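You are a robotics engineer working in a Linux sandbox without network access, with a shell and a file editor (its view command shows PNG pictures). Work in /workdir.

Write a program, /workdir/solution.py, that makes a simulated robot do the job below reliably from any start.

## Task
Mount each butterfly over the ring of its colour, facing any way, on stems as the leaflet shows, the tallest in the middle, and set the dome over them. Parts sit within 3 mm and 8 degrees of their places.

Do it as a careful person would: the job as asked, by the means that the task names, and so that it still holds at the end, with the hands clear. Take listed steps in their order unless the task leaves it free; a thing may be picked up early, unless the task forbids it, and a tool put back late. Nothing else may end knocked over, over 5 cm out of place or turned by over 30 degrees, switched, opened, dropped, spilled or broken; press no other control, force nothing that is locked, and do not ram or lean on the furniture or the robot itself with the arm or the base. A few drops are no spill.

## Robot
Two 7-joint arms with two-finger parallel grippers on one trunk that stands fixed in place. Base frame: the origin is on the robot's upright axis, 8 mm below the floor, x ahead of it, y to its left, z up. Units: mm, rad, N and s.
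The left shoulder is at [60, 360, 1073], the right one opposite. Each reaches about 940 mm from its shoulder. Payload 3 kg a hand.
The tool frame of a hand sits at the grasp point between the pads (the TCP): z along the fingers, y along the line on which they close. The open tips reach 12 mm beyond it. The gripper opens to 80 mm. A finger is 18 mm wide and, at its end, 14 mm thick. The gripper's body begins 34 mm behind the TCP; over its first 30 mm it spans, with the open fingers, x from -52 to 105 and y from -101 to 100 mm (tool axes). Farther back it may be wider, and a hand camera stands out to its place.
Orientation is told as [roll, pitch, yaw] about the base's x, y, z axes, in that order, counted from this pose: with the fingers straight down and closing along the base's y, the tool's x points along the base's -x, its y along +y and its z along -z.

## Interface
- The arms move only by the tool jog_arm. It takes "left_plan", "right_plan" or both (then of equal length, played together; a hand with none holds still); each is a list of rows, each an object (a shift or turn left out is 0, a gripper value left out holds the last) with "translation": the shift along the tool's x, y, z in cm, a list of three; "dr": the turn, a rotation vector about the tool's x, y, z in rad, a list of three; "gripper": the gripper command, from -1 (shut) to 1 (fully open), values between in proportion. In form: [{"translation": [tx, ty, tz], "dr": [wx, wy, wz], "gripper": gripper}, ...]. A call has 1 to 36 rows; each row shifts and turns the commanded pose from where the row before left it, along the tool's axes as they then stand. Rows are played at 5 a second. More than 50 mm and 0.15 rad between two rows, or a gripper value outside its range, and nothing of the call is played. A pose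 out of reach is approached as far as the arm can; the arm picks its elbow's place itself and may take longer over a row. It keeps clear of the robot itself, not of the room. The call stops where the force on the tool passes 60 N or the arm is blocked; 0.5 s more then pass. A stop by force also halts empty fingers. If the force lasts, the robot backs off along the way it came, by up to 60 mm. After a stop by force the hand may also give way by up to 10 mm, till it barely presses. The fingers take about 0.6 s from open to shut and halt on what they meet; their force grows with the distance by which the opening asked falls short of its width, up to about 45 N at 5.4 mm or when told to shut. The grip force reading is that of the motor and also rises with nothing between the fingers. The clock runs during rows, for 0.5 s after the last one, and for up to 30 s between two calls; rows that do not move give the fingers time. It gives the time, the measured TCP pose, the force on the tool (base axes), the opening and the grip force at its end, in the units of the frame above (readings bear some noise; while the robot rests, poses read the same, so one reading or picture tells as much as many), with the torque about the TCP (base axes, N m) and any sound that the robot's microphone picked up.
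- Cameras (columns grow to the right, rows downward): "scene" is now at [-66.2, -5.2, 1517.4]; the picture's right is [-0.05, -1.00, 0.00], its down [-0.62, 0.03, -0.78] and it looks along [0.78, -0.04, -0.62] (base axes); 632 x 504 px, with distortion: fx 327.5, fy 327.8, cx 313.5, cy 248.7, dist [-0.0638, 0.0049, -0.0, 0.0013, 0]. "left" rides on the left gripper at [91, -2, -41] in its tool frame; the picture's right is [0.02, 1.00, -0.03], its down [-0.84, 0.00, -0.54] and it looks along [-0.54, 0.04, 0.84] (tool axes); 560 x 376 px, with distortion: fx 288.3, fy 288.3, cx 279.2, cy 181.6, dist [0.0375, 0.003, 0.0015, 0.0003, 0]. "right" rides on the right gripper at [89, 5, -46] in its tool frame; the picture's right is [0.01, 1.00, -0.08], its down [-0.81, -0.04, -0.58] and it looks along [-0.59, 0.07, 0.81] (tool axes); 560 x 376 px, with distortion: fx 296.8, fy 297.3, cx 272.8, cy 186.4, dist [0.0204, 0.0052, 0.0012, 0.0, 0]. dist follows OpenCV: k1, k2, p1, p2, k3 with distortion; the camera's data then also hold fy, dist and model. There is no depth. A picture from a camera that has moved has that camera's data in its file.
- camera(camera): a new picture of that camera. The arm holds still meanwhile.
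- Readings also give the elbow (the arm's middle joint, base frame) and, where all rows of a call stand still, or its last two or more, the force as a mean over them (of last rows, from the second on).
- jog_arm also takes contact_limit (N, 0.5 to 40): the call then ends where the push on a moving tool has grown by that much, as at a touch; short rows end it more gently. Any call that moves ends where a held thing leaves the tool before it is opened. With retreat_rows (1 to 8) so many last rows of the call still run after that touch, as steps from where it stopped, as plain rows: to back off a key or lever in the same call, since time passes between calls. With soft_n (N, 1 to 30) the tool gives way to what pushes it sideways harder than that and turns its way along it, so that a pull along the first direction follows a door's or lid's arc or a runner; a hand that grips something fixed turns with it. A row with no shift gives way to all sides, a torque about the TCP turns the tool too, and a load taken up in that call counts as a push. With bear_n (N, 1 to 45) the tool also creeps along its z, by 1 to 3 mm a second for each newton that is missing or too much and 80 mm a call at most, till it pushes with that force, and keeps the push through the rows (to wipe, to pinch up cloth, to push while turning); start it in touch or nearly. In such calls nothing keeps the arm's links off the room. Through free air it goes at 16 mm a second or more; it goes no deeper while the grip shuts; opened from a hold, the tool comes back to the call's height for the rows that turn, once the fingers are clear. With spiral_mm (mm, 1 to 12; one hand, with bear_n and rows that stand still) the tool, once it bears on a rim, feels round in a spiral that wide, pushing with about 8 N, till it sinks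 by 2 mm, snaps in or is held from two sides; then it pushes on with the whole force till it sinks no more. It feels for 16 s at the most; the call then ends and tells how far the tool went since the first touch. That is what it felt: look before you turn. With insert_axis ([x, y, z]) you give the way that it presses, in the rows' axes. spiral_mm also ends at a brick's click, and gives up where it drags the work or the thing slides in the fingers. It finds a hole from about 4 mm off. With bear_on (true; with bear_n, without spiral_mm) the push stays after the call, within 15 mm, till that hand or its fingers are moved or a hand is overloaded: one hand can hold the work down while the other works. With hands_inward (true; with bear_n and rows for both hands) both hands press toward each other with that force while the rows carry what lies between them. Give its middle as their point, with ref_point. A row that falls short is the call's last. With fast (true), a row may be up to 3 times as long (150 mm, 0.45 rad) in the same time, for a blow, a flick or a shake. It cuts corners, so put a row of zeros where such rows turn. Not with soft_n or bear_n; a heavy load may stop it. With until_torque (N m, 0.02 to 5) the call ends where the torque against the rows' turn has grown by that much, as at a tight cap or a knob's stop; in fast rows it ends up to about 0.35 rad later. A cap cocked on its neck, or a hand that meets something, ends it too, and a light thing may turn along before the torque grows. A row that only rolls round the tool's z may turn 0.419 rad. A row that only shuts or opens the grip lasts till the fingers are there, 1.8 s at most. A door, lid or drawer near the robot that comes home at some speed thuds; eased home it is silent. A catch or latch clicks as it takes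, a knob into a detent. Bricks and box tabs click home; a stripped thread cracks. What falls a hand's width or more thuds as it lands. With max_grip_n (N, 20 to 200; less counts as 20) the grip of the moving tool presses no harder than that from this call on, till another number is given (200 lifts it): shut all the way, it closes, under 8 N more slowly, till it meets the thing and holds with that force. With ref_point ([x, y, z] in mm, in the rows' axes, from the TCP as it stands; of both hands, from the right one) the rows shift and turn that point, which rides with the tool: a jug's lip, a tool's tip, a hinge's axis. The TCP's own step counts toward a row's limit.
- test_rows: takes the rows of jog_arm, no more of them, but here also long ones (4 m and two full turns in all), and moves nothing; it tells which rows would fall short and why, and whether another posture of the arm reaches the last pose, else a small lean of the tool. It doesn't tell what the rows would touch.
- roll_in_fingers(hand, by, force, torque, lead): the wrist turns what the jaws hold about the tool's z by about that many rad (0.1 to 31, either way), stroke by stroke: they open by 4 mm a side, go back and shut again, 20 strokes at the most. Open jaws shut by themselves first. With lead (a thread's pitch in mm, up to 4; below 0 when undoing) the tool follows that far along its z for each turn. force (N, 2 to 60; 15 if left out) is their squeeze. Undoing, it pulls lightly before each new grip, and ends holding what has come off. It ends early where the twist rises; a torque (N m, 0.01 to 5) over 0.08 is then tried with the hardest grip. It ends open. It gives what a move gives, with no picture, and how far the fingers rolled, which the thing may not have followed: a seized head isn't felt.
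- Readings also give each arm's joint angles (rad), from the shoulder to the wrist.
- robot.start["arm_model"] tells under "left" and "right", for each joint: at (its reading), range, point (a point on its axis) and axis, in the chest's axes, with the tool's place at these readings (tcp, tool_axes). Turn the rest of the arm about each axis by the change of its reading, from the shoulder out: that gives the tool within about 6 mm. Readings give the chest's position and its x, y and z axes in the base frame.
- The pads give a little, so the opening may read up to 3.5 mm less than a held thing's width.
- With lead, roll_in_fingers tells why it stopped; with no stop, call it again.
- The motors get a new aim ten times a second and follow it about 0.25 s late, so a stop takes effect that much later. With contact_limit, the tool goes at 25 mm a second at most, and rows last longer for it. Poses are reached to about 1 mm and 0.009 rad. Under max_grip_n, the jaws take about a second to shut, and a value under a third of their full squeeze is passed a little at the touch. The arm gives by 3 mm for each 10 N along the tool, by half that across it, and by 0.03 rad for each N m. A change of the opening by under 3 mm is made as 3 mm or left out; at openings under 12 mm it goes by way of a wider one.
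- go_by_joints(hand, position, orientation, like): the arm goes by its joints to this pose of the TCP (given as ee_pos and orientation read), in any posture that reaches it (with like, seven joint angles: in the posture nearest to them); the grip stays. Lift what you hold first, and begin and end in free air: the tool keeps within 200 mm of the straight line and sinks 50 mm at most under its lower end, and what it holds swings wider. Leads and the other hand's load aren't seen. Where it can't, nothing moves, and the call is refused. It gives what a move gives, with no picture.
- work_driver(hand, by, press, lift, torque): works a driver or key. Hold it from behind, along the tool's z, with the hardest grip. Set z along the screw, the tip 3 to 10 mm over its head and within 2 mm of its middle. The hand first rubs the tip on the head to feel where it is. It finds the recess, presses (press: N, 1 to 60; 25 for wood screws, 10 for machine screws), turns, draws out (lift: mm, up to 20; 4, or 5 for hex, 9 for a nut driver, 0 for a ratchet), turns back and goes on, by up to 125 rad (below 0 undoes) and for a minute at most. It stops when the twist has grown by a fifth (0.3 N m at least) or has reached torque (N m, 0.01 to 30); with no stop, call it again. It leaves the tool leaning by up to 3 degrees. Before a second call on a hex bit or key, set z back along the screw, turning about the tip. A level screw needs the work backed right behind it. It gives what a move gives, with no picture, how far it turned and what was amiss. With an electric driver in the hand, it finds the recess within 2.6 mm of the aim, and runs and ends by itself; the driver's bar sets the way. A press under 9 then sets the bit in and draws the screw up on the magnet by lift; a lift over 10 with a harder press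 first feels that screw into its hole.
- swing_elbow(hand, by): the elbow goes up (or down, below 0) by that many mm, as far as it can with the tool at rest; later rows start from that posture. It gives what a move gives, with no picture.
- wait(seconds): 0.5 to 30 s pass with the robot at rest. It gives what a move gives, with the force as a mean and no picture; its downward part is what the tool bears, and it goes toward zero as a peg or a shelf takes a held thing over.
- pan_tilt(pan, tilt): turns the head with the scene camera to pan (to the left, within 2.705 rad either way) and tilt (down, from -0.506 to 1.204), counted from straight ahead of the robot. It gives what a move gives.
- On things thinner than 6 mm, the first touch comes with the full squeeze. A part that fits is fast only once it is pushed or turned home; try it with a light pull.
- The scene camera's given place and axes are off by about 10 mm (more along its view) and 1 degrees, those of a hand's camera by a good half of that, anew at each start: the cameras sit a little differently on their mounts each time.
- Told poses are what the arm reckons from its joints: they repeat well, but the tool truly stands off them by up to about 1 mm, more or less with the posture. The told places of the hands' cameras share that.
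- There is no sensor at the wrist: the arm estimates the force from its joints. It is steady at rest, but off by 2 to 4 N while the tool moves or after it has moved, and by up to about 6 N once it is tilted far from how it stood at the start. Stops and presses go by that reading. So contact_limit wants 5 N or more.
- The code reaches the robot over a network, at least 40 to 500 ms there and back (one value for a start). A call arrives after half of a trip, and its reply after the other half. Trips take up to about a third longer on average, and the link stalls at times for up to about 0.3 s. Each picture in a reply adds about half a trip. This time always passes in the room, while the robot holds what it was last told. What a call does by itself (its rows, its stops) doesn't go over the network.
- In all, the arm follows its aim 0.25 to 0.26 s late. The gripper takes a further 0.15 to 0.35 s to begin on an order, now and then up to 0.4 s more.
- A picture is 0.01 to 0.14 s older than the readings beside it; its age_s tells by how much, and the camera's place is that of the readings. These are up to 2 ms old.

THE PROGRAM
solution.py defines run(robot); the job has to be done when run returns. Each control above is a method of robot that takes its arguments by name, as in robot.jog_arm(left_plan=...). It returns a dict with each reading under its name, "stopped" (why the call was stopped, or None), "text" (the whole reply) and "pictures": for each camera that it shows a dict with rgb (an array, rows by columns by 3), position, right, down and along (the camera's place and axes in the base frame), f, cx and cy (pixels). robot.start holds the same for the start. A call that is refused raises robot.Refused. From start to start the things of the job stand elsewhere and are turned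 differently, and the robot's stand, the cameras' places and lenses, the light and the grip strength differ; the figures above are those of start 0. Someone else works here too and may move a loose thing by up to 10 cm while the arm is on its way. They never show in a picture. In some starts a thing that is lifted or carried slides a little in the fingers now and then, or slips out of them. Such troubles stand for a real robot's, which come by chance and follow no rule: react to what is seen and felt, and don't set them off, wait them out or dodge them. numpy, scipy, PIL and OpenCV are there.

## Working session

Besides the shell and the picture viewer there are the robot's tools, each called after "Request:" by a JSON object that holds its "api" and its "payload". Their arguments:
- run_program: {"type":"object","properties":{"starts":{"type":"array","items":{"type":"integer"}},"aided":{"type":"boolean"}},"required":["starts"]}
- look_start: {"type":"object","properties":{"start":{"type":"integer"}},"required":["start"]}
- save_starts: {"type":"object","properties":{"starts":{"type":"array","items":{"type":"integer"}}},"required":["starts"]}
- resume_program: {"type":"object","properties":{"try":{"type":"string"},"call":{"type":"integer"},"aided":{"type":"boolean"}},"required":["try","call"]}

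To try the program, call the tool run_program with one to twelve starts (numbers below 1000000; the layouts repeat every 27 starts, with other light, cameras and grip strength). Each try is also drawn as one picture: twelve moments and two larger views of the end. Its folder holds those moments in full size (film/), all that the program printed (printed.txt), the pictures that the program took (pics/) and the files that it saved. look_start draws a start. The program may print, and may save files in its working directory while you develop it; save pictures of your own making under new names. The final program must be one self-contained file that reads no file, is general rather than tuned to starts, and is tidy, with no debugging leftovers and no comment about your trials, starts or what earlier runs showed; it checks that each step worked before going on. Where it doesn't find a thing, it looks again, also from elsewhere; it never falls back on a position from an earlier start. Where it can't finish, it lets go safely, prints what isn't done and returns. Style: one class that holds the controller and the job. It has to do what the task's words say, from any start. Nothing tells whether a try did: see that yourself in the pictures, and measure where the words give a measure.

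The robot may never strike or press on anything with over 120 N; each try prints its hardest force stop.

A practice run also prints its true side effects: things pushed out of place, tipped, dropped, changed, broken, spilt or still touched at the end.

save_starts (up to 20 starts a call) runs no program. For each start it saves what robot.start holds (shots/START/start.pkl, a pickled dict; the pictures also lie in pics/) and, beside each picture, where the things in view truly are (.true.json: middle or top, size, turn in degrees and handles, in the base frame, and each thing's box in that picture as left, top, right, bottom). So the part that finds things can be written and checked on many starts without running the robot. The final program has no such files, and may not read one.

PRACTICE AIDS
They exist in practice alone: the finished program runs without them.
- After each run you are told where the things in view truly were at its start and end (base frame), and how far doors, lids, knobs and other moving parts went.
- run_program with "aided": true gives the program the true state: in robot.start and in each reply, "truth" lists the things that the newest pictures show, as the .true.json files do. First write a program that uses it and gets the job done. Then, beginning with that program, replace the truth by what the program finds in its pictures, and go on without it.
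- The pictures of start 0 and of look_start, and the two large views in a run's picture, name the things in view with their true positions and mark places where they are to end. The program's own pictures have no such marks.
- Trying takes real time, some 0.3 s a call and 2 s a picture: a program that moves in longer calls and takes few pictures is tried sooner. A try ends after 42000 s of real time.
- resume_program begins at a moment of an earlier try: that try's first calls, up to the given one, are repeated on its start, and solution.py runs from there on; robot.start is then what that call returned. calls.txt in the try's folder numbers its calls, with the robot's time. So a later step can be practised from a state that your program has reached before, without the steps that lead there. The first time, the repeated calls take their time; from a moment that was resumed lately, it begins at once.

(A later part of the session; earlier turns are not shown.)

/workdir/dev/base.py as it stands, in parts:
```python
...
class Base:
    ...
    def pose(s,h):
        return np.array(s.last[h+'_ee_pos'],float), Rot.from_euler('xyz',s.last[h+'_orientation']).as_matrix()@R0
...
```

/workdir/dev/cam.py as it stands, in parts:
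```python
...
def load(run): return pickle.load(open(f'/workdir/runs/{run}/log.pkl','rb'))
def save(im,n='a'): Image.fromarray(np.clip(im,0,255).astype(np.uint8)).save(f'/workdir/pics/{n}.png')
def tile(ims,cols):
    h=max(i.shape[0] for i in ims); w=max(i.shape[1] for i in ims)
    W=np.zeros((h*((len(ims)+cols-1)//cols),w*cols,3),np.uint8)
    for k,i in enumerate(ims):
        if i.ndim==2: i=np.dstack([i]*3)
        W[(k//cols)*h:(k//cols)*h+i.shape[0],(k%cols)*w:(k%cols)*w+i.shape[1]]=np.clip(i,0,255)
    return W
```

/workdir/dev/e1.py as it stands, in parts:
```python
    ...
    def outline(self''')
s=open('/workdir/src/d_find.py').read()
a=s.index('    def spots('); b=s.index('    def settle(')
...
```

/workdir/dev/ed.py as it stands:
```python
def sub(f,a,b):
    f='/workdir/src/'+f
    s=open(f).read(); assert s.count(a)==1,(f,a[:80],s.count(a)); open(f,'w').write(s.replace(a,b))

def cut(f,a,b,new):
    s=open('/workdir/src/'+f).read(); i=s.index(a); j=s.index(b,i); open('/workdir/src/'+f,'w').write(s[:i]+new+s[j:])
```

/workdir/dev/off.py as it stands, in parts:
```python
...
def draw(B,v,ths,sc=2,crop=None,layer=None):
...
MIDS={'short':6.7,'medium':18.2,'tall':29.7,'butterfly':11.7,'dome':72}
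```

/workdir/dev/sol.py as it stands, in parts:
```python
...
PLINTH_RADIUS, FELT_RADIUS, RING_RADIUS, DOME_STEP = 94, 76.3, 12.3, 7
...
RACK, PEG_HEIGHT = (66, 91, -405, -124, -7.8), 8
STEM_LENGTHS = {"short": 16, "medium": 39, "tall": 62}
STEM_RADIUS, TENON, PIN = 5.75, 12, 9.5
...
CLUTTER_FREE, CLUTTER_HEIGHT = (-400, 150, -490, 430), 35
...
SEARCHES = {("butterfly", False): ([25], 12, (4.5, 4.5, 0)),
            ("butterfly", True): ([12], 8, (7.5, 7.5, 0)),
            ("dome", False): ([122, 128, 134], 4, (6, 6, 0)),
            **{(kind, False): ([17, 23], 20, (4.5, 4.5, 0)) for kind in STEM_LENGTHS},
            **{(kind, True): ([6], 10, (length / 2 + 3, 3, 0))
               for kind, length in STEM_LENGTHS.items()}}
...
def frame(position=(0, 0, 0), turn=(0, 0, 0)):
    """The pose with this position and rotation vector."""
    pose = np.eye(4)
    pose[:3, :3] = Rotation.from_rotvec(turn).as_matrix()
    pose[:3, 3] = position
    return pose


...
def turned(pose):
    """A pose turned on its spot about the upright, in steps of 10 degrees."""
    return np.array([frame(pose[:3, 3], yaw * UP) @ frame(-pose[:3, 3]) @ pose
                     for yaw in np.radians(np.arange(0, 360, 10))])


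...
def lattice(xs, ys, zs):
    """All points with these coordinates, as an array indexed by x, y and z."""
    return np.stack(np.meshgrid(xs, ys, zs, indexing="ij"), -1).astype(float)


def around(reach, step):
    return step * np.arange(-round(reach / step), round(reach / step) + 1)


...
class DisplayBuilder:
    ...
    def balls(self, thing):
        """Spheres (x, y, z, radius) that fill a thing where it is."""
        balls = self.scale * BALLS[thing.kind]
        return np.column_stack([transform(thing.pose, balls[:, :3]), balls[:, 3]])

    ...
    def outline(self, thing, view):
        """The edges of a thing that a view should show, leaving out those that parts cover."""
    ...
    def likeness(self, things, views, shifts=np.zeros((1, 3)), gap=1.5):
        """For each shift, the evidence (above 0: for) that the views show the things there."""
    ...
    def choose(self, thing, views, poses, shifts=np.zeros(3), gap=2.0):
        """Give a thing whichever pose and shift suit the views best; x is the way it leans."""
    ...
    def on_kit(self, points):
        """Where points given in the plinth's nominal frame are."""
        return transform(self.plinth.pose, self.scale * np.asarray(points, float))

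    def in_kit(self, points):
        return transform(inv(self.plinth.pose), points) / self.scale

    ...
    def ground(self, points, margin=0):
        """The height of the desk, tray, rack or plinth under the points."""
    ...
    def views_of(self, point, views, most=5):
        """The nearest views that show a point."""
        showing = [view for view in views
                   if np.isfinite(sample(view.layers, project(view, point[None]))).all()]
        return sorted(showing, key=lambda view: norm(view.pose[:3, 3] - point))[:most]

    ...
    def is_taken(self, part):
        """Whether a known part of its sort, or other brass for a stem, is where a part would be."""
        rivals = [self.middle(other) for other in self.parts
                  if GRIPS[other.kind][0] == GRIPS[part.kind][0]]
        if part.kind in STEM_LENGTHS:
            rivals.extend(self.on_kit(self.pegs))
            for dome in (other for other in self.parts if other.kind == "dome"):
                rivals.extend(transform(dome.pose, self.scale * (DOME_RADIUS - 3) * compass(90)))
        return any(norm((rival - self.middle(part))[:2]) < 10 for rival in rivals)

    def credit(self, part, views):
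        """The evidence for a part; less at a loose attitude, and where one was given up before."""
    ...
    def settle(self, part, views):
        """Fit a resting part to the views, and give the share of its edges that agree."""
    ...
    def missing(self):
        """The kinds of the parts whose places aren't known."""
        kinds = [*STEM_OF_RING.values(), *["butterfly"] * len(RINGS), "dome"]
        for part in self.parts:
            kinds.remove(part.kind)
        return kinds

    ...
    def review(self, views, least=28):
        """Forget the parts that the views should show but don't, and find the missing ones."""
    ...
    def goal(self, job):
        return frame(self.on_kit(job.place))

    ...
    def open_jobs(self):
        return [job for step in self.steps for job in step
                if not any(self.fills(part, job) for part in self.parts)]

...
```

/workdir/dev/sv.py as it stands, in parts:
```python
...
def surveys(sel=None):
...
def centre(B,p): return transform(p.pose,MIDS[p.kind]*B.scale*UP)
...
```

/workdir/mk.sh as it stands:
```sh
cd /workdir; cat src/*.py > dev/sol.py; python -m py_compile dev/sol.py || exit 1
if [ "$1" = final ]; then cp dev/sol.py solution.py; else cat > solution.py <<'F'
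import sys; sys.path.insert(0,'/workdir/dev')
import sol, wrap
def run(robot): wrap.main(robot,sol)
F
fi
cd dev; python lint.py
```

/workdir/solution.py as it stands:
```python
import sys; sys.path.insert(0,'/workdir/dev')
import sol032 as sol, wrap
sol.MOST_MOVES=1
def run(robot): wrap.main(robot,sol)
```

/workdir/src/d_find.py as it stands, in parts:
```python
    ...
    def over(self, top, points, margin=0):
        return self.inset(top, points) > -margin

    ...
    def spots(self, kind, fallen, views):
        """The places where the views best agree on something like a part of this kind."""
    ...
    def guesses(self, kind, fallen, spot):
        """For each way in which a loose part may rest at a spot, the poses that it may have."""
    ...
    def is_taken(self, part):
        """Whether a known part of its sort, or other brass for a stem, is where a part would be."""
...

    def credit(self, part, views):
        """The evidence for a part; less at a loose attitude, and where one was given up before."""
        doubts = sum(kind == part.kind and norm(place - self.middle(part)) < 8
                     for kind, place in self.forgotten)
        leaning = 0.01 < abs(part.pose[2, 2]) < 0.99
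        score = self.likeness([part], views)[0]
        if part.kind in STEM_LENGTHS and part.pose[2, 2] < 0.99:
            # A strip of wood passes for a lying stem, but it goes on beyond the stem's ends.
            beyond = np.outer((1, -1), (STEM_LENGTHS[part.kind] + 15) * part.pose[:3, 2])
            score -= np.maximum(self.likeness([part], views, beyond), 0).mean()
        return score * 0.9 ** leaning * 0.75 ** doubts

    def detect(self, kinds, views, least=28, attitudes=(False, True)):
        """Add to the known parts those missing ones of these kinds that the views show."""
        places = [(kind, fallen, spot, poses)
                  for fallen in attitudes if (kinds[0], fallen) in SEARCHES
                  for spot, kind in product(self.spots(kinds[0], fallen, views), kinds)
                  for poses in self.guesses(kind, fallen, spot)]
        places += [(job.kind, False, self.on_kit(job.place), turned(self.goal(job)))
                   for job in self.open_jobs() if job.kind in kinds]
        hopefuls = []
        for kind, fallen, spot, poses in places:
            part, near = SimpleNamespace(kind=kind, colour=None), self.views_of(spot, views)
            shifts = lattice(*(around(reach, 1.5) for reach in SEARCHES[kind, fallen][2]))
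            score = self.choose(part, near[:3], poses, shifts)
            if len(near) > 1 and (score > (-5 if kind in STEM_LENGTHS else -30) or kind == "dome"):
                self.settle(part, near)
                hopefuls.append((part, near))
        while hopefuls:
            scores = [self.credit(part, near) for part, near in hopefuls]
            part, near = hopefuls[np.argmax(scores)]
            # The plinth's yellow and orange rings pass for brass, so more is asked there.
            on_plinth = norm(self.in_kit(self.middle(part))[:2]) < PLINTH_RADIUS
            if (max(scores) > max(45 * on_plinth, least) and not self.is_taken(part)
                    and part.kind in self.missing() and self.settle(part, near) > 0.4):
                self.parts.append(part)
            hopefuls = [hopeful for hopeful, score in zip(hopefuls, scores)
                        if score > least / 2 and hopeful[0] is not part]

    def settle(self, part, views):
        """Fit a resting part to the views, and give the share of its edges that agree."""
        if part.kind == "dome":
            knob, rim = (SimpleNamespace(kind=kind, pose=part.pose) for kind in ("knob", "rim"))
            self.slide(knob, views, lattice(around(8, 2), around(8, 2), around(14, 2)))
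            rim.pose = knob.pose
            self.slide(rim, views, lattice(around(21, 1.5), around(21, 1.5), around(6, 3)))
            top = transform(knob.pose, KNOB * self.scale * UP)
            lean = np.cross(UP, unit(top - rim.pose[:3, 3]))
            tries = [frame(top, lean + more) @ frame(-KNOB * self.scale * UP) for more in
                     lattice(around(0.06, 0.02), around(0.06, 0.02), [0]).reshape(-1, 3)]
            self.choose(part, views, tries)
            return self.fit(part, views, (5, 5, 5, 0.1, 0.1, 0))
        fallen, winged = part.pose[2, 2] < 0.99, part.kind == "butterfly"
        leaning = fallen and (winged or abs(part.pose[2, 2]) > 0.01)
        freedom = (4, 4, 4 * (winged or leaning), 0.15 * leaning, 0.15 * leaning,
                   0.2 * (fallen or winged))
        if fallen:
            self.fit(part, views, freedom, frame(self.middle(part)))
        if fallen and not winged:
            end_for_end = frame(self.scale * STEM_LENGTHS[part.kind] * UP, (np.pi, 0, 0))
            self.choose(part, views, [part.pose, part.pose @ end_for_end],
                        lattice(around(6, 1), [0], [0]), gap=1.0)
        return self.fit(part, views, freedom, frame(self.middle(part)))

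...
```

```bash
cd /workdir/dev; cat > t56.py <<'E'
from sv import *
ims=[]
for (s,B,V,T),at in zip(surveys(['209','211']),([(78,-222)],[(79,-223),(79,-307)])):
    for xy in at:
        near=B.views_of(B.on_kit((*xy,9)),V)
        for kind,z in product(STEM_LENGTHS,(-7.8,4.2)):
            p=SimpleNamespace(kind=kind,colour=None,pose=frame(B.on_kit((*xy,z)))); a=B.settle(p,near)
            print(s,xy,kind,z,round(a,2),round(B.credit(p,near)),[round(B.likeness([p],[v])[0]) for v in near],[int(B.outline(p,v).count) for v in near])
        t=min([t for t in T if t['kind']],key=lambda t:norm(B.in_kit(t['centre'])[:2]-xy))
        p=SimpleNamespace(kind=t['kind'],colour=None,pose=frame(B.on_kit((*xy,-7.8)))); B.settle(p,near)
        ims+=[draw(B,v,[p],3,240) for v in near]
save(tile(ims,5))
E
python t56.py
```

```text
209 (78, -222) short -7.8 0.72 121 [27, 22, 19, 22, 31] [45, 46, 47, 51, 54]
209 (78, -222) short 4.2 0.62 160 [32, 31, 25, 32, 39] [53, 57, 57, 63, 69]
209 (78, -222) medium -7.8 0.81 159 [18, 29, 32, 42, 38] [67, 69, 56, 73, 76]
209 (78, -222) medium 4.2 0.47 104 [14, 20, 25, 17, 28] [77, 81, 52, 85, 91]
209 (78, -222) tall -7.8 0.59 104 [8, 23, 29, 19, 25] [93, 95, 54, 97, 100]
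209 (78, -222) tall 4.2 0.39 79 [3, 12, 26, 15, 24] [101, 105, 52, 111, 115]
211 (79, -223) short -7.8 0.7 113 [25, 21, 18, 18, 30] [46, 46, 49, 51, 53]
211 (79, -223) short 4.2 0.58 141 [29, 25, 22, 26, 39] [52, 59, 44, 63, 67]
211 (79, -223) medium -7.8 0.81 173 [41, 30, 25, 35, 43] [68, 72, 41, 73, 75]
211 (79, -223) medium 4.2 0.62 200 [43, 47, 20, 37, 52] [76, 82, 41, 85, 89]
211 (79, -223) tall -7.8 0.76 195 [28, 44, 25, 50, 48] [93, 96, 42, 97, 99]
211 (79, -223) tall 4.2 0.49 132 [27, 36, 19, 26, 24] [99, 106, 42, 111, 113]
211 (79, -307) short -7.8 0.71 133 [23, 27, 25, 29, 28] [43, 49, 51, 53, 53]
211 (79, -307) short 4.2 0.55 129 [27, 27, 14, 28, 32] [46, 59, 63, 68, 67]
211 (79, -307) medium -7.8 0.75 171 [40, 42, 11, 42, 36] [66, 72, 73, 75, 75]
211 (79, -307) medium 4.2 0.45 103 [25, 21, 1, 21, 35] [70, 82, 85, 90, 89]
211 (79, -307) tall -7.8 0.51 97 [27, 17, 2, 22, 29] [91, 96, 97, 99, 99]
211 (79, -307) tall 4.2 0.36 76 [22, 11, -3, 15, 31] [94, 106, 111, 114, 113]
```

View /workdir/pics/a.png

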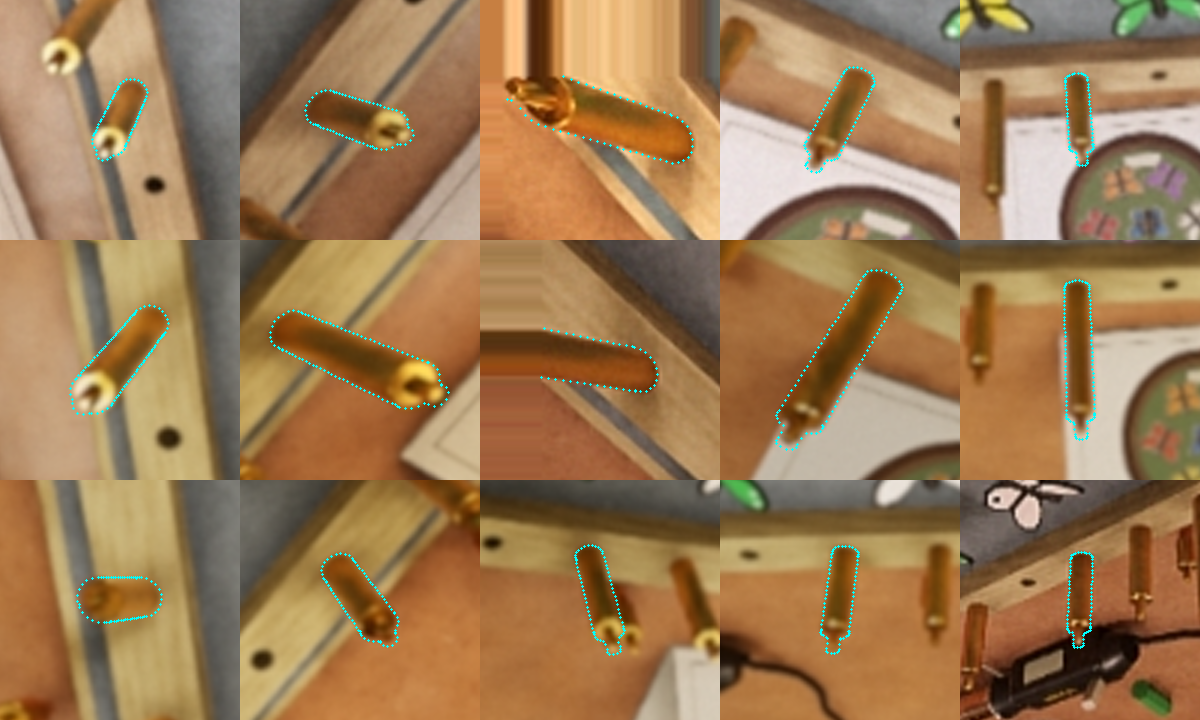

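```bash
cd /workdir/dev; cat > /tmp/e.py <<'E'
from ed import *
cut('d_find.py','    def credit(self','    def settle(self','''    def credit(self, part, views):
        """The evidence for a part; less at an unlikely pose, and where one was given up before."""
        doubts = sum(kind == part.kind and norm(place - self.middle(part)) < 8
                     for kind, place in self.forgotten)
        leaning = 0.01 < abs(part.pose[2, 2]) < 0.99
        score = self.likeness([part], views)[0]
        if part.kind in STEM_LENGTHS and part.pose[2, 2] < 0.99:
            # A strip of wood passes for a lying stem, but it goes on beyond the stem's ends.
            beyond = np.outer((1, -1), (STEM_LENGTHS[part.kind] + 15) * part.pose[:3, 2])
            score -= np.maximum(self.likeness([part], views, beyond), 0).mean()
        elif part.kind in STEM_LENGTHS:
            doubts += self.in_kit(part.pose[:3, 3])[2] > RACK[4] + TENON - 1
        return score * 0.9 ** leaning * 0.75 ** doubts

    def hopefuls(self, kinds, views, attitudes):
        """Parts of these kinds that the views may be showing, each with its nearest views."""
        places = [(kind, fallen, spot, poses)
                  for fallen in attitudes if (kinds[0], fallen) in SEARCHES
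                  for spot, kind in product(self.spots(kinds[0], fallen, views), kinds)
                  for poses in self.guesses(kind, fallen, spot)]
        places += [(job.kind, False, self.on_kit(job.place), turned(self.goal(job)))
                   for job in self.open_jobs() if job.kind in kinds]
        for kind, fallen, spot, poses in places:
            part, near = SimpleNamespace(kind=kind, colour=None), self.views_of(spot, views)
            shifts = lattice(*(around(reach, 1.5) for reach in SEARCHES[kind, fallen][2]))
            score = self.choose(part, near[:3], poses, shifts)
            if len(near) > 1 and (score > (-5 if kind in STEM_LENGTHS else -30) or kind == "dome"):
                self.settle(part, near)
                yield part, near

    def detect(self, kinds, views, least=28, attitudes=(False, True)):
        """Add to the known parts those missing ones of these kinds that the views show.

        The plainest sighting is taken first, since it explains edges that others would claim.
        Then the missing kinds are shared out among all sightings, for the most evidence in sum.
        """
        known, wanted = list(self.parts), [kind for kind in self.missing() if kind in kinds]
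        hopefuls, sightings = list(self.hopefuls(kinds, views, attitudes)), []
        while hopefuls:
            scores = [self.credit(part, near) for part, near in hopefuls]
            part, near = hopefuls[np.argmax(scores)]
            middle = self.middle(part)
            # The plinth's rings and the desk's clutter may pass for brass; more is asked there.
            asked = max(least, 45 * (norm(self.in_kit(middle)[:2]) < PLINTH_RADIUS),
                        60 * (not self.over(CLUTTER_FREE, middle)))
            if max(scores) > asked and not self.is_taken(part) and self.settle(part, near) > 0.4:
                ranked = [(scores[index], hopefuls[index][0]) for index in np.argsort(scores)]
                sightings.append({other.kind: (score, other) for score, other in ranked
                                  if score > asked and norm((self.middle(other) - middle)[:2]) < 8})
                self.parts.append(part)
            hopefuls = [hopeful for hopeful, score in zip(hopefuls, scores)
                        if score > least / 2 and hopeful[0] is not part]
        table = [[sighting.get(kind, (0, None)) for kind in wanted] for sighting in sightings + [{}]]
        pairs = linear_sum_assignment([[score for score, _ in row] for row in table], maximize=True)
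        self.parts = known + list(filter(None, (table[row][column][1] for row, column in zip(*pairs))))

''')
E
PYTHONPATH=. python /tmp/e.py; grep -n "def settle" ../src/d_find.py; cd ..; sh mk.sh; cd dev; (timeout 575 python sv.py a > /tmp/a.txt & timeout 575 python sv.py b > /tmp/b.txt; wait) 2>&1 | tail -3; cat /tmp/a.txt /tmp/b.txt
```

```text
160:    def settle(self, part, views):
1613 lines; long: [745, 747]
1 7 ok 114; 3 7 ok 80; 5 7 ok 68; 14 7 ok 116; 18 7 ok 91; 25 7 ok 126; 113 7 
  BAD ['s[109, -222, -15]:34'] MISSED ['s[108, -223, -3]t0']
; 117 7 ok 138; 119 7 ok 90; 121 7 ok 61; 125 7 ok 102; 128 7 ok 126; 130 7 ok 87; 132 7 ok 130; 141 7 ok 126; 146 7 ok 97; 154 7 ok 123; 163 7 ok 131; 166 7 ok 105; 169 7 ok 123; 172 7 ok 133; 178 7 ok 146; 181 7 ok 125; 186 7 ok 104; 188 7 ok 83; 191 7 ok 111; 193 7 ok 104; 195 7 ok 144; 197 7 ok 107; 199 7 ok 133; 209 7 ok 127; 2742 7 ok 118; 2 7 ok 108; 4 7 ok 120; 8 7 ok 95; 15 7 ok 103; 23 7 ok 114; 27 7 ok 117; 114 7 ok 129; 118 7 ok 115; 120 7 ok 107; 124 7 ok 152; 127 7 ok 119; 129 7 ok 90; 131 7 ok 119; 134 7 ok 59; 145 7 ok 131; 148 7 ok 106; 155 7 ok 128; 164 7 ok 127; 168 7 ok 133; 170 7 ok 97; 174 7 ok 125; 180 7 ok 114; 183 7 ok 88; 187 7 ok 116; 190 7 ok 121; 192 7 ok 104; 194 7 ok 39; 196 7 ok 103; 198 7 ok 137; 204 7 
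  BAD ['m[54, -261, 8]:149', 's[79, -223, -1]:114', 't[67, -358, -16]:145'] MISSED ['t[53, -262, 19]t0', 's[67, -443, -28]t90', 'm[79, -223, 9]t0']
; 211 7 ok 78; 2777 7 ok 102; 
```

```bash
cd /workdir/dev; cat > t57.py <<'E'
from sv import *
ims=[]
for (s,B,V,T),xy in zip(surveys(['113','134','194','204']),((108,-223),None,None,(67,-443))):
    S=[t for t in T if t['kind'] in STEM_LENGTHS]
    if xy is None:
        P0=list(B.parts); B.review(V); p=min([p for p in B.parts if p.kind in STEM_LENGTHS],key=lambda p:B.likeness([p],B.views_of(p.pose[:3,3],V))[0]); xy=B.in_kit(centre(B,p))[:2]; B.parts=P0
    t=min(S,key=lambda t:norm(B.in_kit(t['centre'])[:2]-xy)); near=B.views_of(t['centre'],V); fallen=t['tilt']>45
    sp=B.spots('short',fallen,V); print(s,B.in_kit(t['centre']).round(),t['tilt'],'spot rank',[i for i,q in enumerate(sp) if norm((q-t['centre'])[:2])<12])
    p=SimpleNamespace(kind=t['kind'],colour=None); poses=turned(frame(t['centre'],(0,np.pi/2*fallen,0)))@frame(-MIDS[p.kind]*B.scale*UP)
    B.choose(p,near,poses); a=B.settle(p,near); print('  ',round(a,2),round(B.credit(p,near)),[round(B.likeness([p],[v])[0]) for v in near],[int(B.outline(p,v).count) for v in near])
    ims+=[draw(B,v,[p],3,200) for v in near]
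save(tile(ims,5))
E
python t57.py
```

```text
113 [ 108. -223.   -3.] 0 spot rank [5]
   0.47 94 [5, 11, 10, 30, 38] [55, 60, 61, 67, 65]
134 [-117. -353.  -15.] 0 spot rank [3]
   0.59 60 [16, 22, -11, -3, 37] [52, 59, 47, 53, 67]
194 [ 108. -222.   -4.] 0 spot rank [7]
   0.5 86 [7, 9, 10, 31, 29] [53, 59, 63, 67, 67]
204 [  67. -443.  -28.] 90 spot rank []
   0.56 48 [8, 27, 12] [70, 68, 65]
```

View /workdir/pics/a.png

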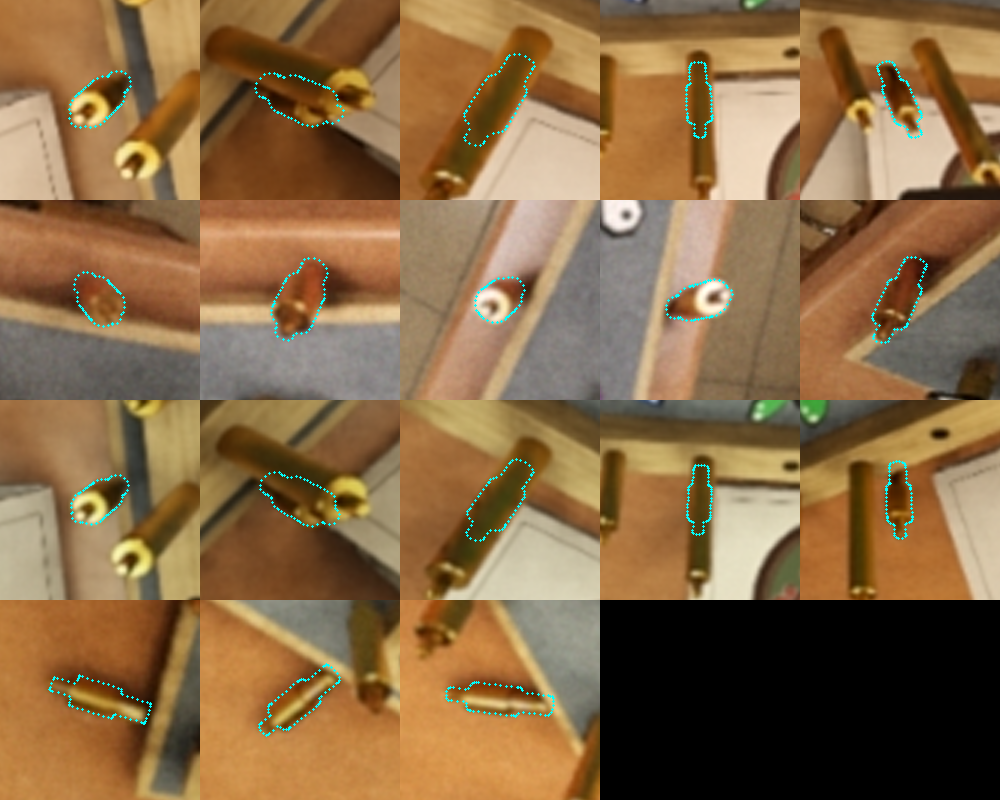

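```bash
cd /workdir/dev; cat > /tmp/e.py <<'E'
from ed import *
cut('d_find.py','    def detect(self','    def settle(self','''    def sightings(self, hopefuls, least):
        """Add the plainest hopefuls to the parts, one by one, as each explains edges of others.

        Gives for each the evidence and the part, by kind, of those that fit its place about as well.
        """
        while hopefuls:
            scores = np.array([self.credit(part, near) for part, near in hopefuls])
            part, near = hopefuls[scores.argmax()]
            middle = self.middle(part)
            # The plinth's rings and the desk's clutter may pass for brass; more is asked there.
            asked = max(least, 45 * (norm(self.in_kit(middle)[:2]) < PLINTH_RADIUS),
                        60 * (not self.over(CLUTTER_FREE, middle)))
            if scores.max() > asked and not self.is_taken(part) and self.settle(part, near) > 0.4:
                self.parts.append(part)
                ranked = [(scores[index], hopefuls[index][0]) for index in scores.argsort()]
                yield {other.kind: (score, other) for score, other in ranked
                       if score > 0.85 * scores.max() and norm((self.middle(other) - middle)[:2]) < 8}
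            hopefuls = [hopeful for hopeful, score in zip(hopefuls, scores)
                        if score > least / 2 and hopeful[0] is not part]

    def detect(self, kinds, views, least=28, attitudes=(False, True)):
        """Find the missing parts of these kinds, shared out for the most evidence in sum."""
        known, wanted = list(self.parts), [kind for kind in self.missing() if kind in kinds]
        sightings = self.sightings(list(self.hopefuls(kinds, views, attitudes)), least)
        table = [[sighting.get(kind, (0, None)) for kind in wanted] for sighting in (*sightings, {})]
        pairs = linear_sum_assignment([[score for score, _ in row] for row in table], maximize=True)
        found = [table[row][column][1] for row, column in zip(*pairs)]
        self.parts = known + [part for part in found if part]

''')
sub('d_find.py','''        """Whether a known part of its sort, or other brass for a stem, is where a part would be."""
''','''        """Whether wood, a known part of its sort or, for a stem, other brass is in a part's place."""
        points = self.balls(part)[:, :3]
        if np.mean(points[:, 2] < self.ground(points, 2) - 2) > 0.7:
            return True
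''')
E
PYTHONPATH=. python /tmp/e.py; cd ..; sh mk.sh; cd dev; (timeout 575 python sv.py a > /tmp/a.txt & timeout 575 python sv.py b > /tmp/b.txt; wait) 2>&1 | tail -3; cat /tmp/a.txt /tmp/b.txt | grep -B1 BAD | sed 's/.*; \([0-9]* 7\)/\1/'; cat /tmp/a.txt /tmp/b.txt | grep -o ok | wc -l; awk 'length>100' sol.py
```

```text
1619 lines; long: [684, 729, 742, 750]
113 7 
  BAD ['s[109, -222, -15]:34'] MISSED ['s[108, -223, -3]t0']
204 7 
  BAD [] MISSED ['s[67, -443, -28]t90']
62
        """Whether wood, a known part of its sort or, for a stem, other brass is in a part's place."""
        Gives for each the evidence and the part, by kind, of those that fit its place about as well.
                       if score > 0.85 * scores.max() and norm((self.middle(other) - middle)[:2]) < 8}
        table = [[sighting.get(kind, (0, None)) for kind in wanted] for sighting in (*sightings, {})]
```

```bash
cd /workdir/dev; cat > /tmp/e.py <<'E'
from ed import *
sub('d_find.py','Whether wood, a known part of its sort or, for a stem, other brass is in a part\'s place.','Whether wood, another of its sort or, for a stem, other brass is in a part\'s place.')
sub('d_find.py','Gives for each the evidence and the part, by kind, of those that fit its place about as well.','Gives for each, by kind, the evidence and the part of all that fit there about as well.')
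sub('d_find.py','''                ranked = [(scores[index], hopefuls[index][0]) for index in scores.argsort()]
                yield {other.kind: (score, other) for score, other in ranked
                       if score > 0.85 * scores.max() and norm((self.middle(other) - middle)[:2]) < 8}
''','''                rivals = [(scores[index], hopefuls[index][0]) for index in scores.argsort()
                          if scores[index] > 0.85 * scores.max()]
                yield {rival.kind: (score, rival) for score, rival in rivals
                       if rival is part or norm((self.middle(rival) - middle)[:2]) < 8}
''')
sub('d_find.py','''        table = [[sighting.get(kind, (0, None)) for kind in wanted] for sighting in (*sightings, {})]
''','''        table = [[seen.get(kind, (0, None)) for kind in wanted] for seen in (*sightings, {})]
''')
E
PYTHONPATH=. python /tmp/e.py; cat > t58.py <<'E'
from sv import *
out=[]
for s,B,V,T in surveys(sys.argv[1:]):
    f=B.sightings; L=[]
    def g(h,l):
        for x in f(h,l): L.append(x); yield x
    B.sightings=g; B.steps=[[]]; B.review(V)
    for x in L:
        sc,p=max(x.values(),key=lambda a:a[0])
        if p.kind in STEM_LENGTHS and not any(t['kind'] in STEM_LENGTHS and norm((centre(B,p)-t['centre'])[:2])<8 for t in T) and sc>45:
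            near=B.views_of(B.middle(p),V); out.append((sc,s,p.kind[0],B.in_kit(B.middle(p)).round().astype(int).tolist(),round(p.pose[2,2],1),round(B.settle(p,near),2),draw(B,near[0],[p],2,150)))
    pickle.dump(out,open(f'/tmp/ph{sys.argv[1]}.pkl','wb'))
E
(timeout 575 python t58.py a & timeout 575 python t58.py b; wait) 2>&1 | tail -3; python - <<'E'
from off import *
O=sorted(pickle.load(open('/tmp/pha.pkl','rb'))+pickle.load(open('/tmp/phb.pkl','rb')),key=lambda o:-o[0]); print(len(O),len({o[1] for o in O}))
for o in O[:24]: print(round(o[0]),*o[1:6],end='; ')
save(tile([o[6] for o in O[:24]],8))
E
cat t40.py
```

```text
25 8
157 15 t [201, -574, -28] 0.0 0.56; 150 3 t [115, 129, -23] 0.3 0.5; 149 14 t [206, -580, -28] -0.0 0.55; 140 23 t [219, -613, -28] 0.0 0.52; 115 1 t [111, -78, -19] -0.1 0.44; 113 14 t [121, 131, -27] -0.3 0.45; 109 14 t [124, 46, -28] -0.3 0.45; 106 8 t [113, 107, -22] 0.2 0.41; 95 5 t [111, -70, -19] -0.1 0.42; 79 14 s [203, -400, -28] 0.3 0.62; 76 14 t [131, 89, -34] 0.0 0.4; 74 15 s [-48, -31, 8] 0.6 0.41; 71 8 m [212, -381, -28] 0.0 0.41; 67 15 t [63, -363, -13] 0.1 0.47; 65 15 s [31, -25, 7] 0.6 0.5; 64 8 t [115, -40, -21] 0.0 0.44; 62 5 s [99, 324, -12] 0.5 0.49; 61 15 s [-3, -43, 1] 0.4 0.52; 60 1 s [-47, -30, 8] 0.6 0.4; 59 14 s [38, -22, 4] 0.4 0.47; 53 23 s [36, -21, 4] -0.5 0.48; 53 4 t [-110, -6, -22] 0.2 0.44; 51 15 s [64, -68, -14] -0.6 0.42; 46 1 t [-116, 75, -28] 0.0 0.38; from off import *
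KN={'short':'short','medium':'medium','tall':'tall','butterfly':'enamel','dome':'dome'}
def centre(B,p): return transform(p.pose,MIDS[p.kind]*B.scale*UP)-1.5*UP
def drops(pat='020*'):
    for d in sorted(glob.glob('/workdir/runs/'+pat)):
        seen=[]
        for f in sorted(glob.glob(d+'/drop*.pkl'),key=lambda f:int(f.split('drop')[1][:-4])):
            st,V=pickle.load(open(f,'rb')); B=DisplayBuilder(Fake([{'read':{}}])); B.__dict__.update(st); T=[]
            for t in B.truth:
                k=[k for k in KN if KN[k] in t['name']]
                if k and not any(norm(np.subtract(t['centre'],u['centre']))<4 for u in T) and not any(p.kind==k[0] and norm(centre(B,p)-t['centre'])<7 for p in B.parts): t['kind']=k[0]; T.append(t)
            new=[t for t in T if t['kind']==B.lost.kind and not any(norm(np.subtract(t['centre'],u['centre']))<7 for u in seen)]; seen+=T
            yield d[-3:]+'/'+f.split('drop')[1][:-4],B,V,T,new
if __name__=='__main__':
    o={}
    for name,B,V,T,new in drops():
        o.setdefault(B.lost.kind,[]).append(name+' '+' '.join(f"t{t['tilt']} {B.in_kit(t['centre']).round().astype(int).tolist()}" for t in new))
    for k in o: print(k,'; '.join(o[k]))
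```

View /workdir/pics/a.png

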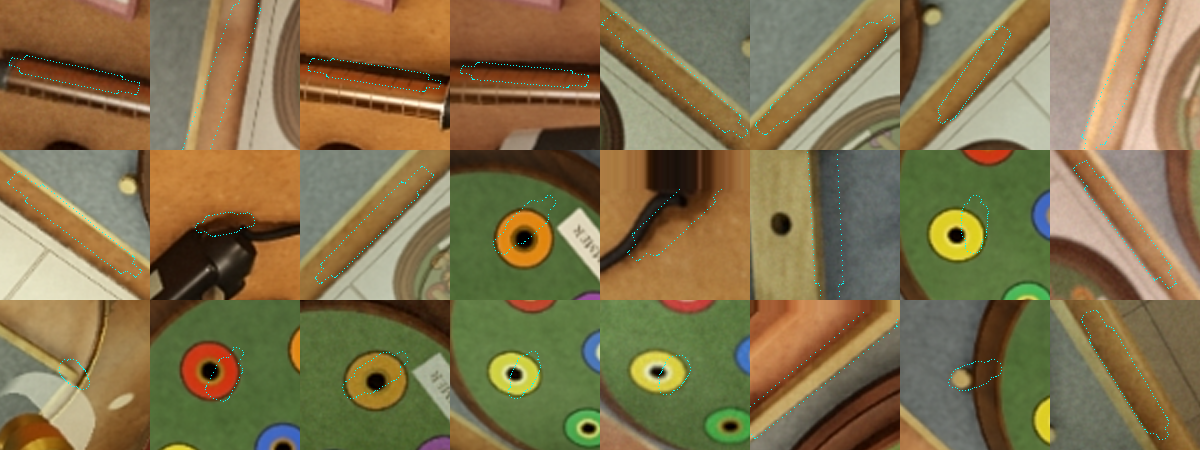

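```bash
cd /workdir/dev; cat > /tmp/e.py <<'E'
from ed import *
sub('d_find.py','''            # The plinth's rings and the desk's clutter may pass for brass; more is asked there.
            asked = max(least, 45 * (norm(self.in_kit(middle)[:2]) < PLINTH_RADIUS),
                        60 * (not self.over(CLUTTER_FREE, middle)))
''','''            # The plinth's yellow and orange rings pass for brass, so more is asked there.
            asked = max(least, 45 * (norm(self.in_kit(middle)[:2]) < PLINTH_RADIUS))
''')
sub('d_find.py','''        leaning = 0.01 < abs(part.pose[2, 2]) < 0.99
        score = self''','''        doubts += 2 * (not self.over(CLUTTER_FREE, self.middle(part)))
        leaning = 0.01 < abs(part.pose[2, 2]) < 0.99
        score = self''')
E
PYTHONPATH=. python /tmp/e.py; cd ..; sh mk.sh; cd dev; grep -l "/tmp/d/" t4*.py; cat t41.py;  (timeout 575 python sv.py a > /tmp/a.txt & timeout 575 python sv.py b > /tmp/b.txt; wait) 2>&1 | tail -3; cat /tmp/a.txt /tmp/b.txt | grep -B1 BAD | sed 's/.*; \([0-9]* 7\)/\1/'; cat /tmp/a.txt /tmp/b.txt | grep -o ok | wc -l
```

```text
1620 lines; long: []
t42.py
t45.py
t47.py
t48.py
from t40 import *
ims=[]
for name,B,V,T,new in drops():
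    for t in new[:1]:
        if t['kind']=='butterfly' and t['tilt']>10:
            c=np.array(t['centre'])+1.5*UP
            for v in B.views_of(c,V,2):
                p=project(v,c); r=32*v.focal[0]/norm(c-v.pose[:3,3])
                im=cv2.resize(cv2.getRectSubPix(v.rgb.astype(np.uint8),(int(2*r),int(2*r)),tuple(map(float,p))),(160,160),interpolation=cv2.INTER_CUBIC)
                cv2.putText(im,f"{name} t{t['tilt']}",(2,12),0,.4,(255,255,255)); ims.append(im)
save(tile(ims,8))
113 7 
  BAD ['s[109, -222, -15]:34'] MISSED ['s[108, -223, -3]t0']
204 7 
  BAD [] MISSED ['s[67, -443, -28]t90']
62
```

```bash
cd /workdir; cp dev/sol.py dev/sol034.py; sed -i 's/import sol, wrap/import sol034 as sol, wrap/' solution.py; cat solution.py dev/t42.py
```

```text
import sys; sys.path.insert(0,'/workdir/dev')
import sol034 as sol, wrap
def run(robot): wrap.main(robot,sol)
from t40 import *
sel=sys.argv[1:]; tot=[0,0,0,0]
for i,(name,B,V,T,new) in enumerate(drops()):
    if name not in sel and str(i%2) not in sel: continue
    fam=['butterfly'] if B.lost.kind=='butterfly' else list(STEM_LENGTHS)
    if ('B' in sel and fam[0]!='butterfly') or ('S' in sel and fam[0]=='butterfly'): continue
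    n=len(B.parts); t0=time.time(); B.detect([k for k in fam if k in B.missing()],V); o=''; got=[]
    for p in B.parts[n:]:
        C=[t for t in T if t['kind']==p.kind]; c=centre(B,p); t=min(C,key=lambda t:norm(t['centre']-c),default=None); tl=np.degrees(np.arccos(np.clip(p.pose[2,2],-1,1)))
        sc=B.likeness([p],B.views_of(c,V))[0]
        if t and norm(t['centre']-c)<4.6 and abs(tl-t['tilt'])<7: got.append(id(t)); tot[0]+=1; o+=f' ok{sc:.0f}' if any(t is u for u in new) else ''
        else: tot[1]+=1; o+=f" BAD {p.kind[0]} t{tl:.0f} s{sc:.0f} d{norm(t['centre']-c) if t else 999:.0f}" +(f"(t{t['tilt']})" if t else '')
    for t in new:
        tot[3]+=1
        if id(t) not in got: tot[2]+=1; o+=f" MISS {t['kind'][0]} t{t['tilt']} v{len(B.views_of(np.array(t['centre']),V))}"
    if 'BAD' in o or 'MISS' in o or name in sel: print(name,round(time.time()-t0),o,flush=True)
    os.makedirs('/tmp/d',exist_ok=True); pickle.dump((n,B.parts),open('/tmp/d/'+name.replace('/','_'),'wb'))
print('ok,bad,newmissed,new',tot)
```

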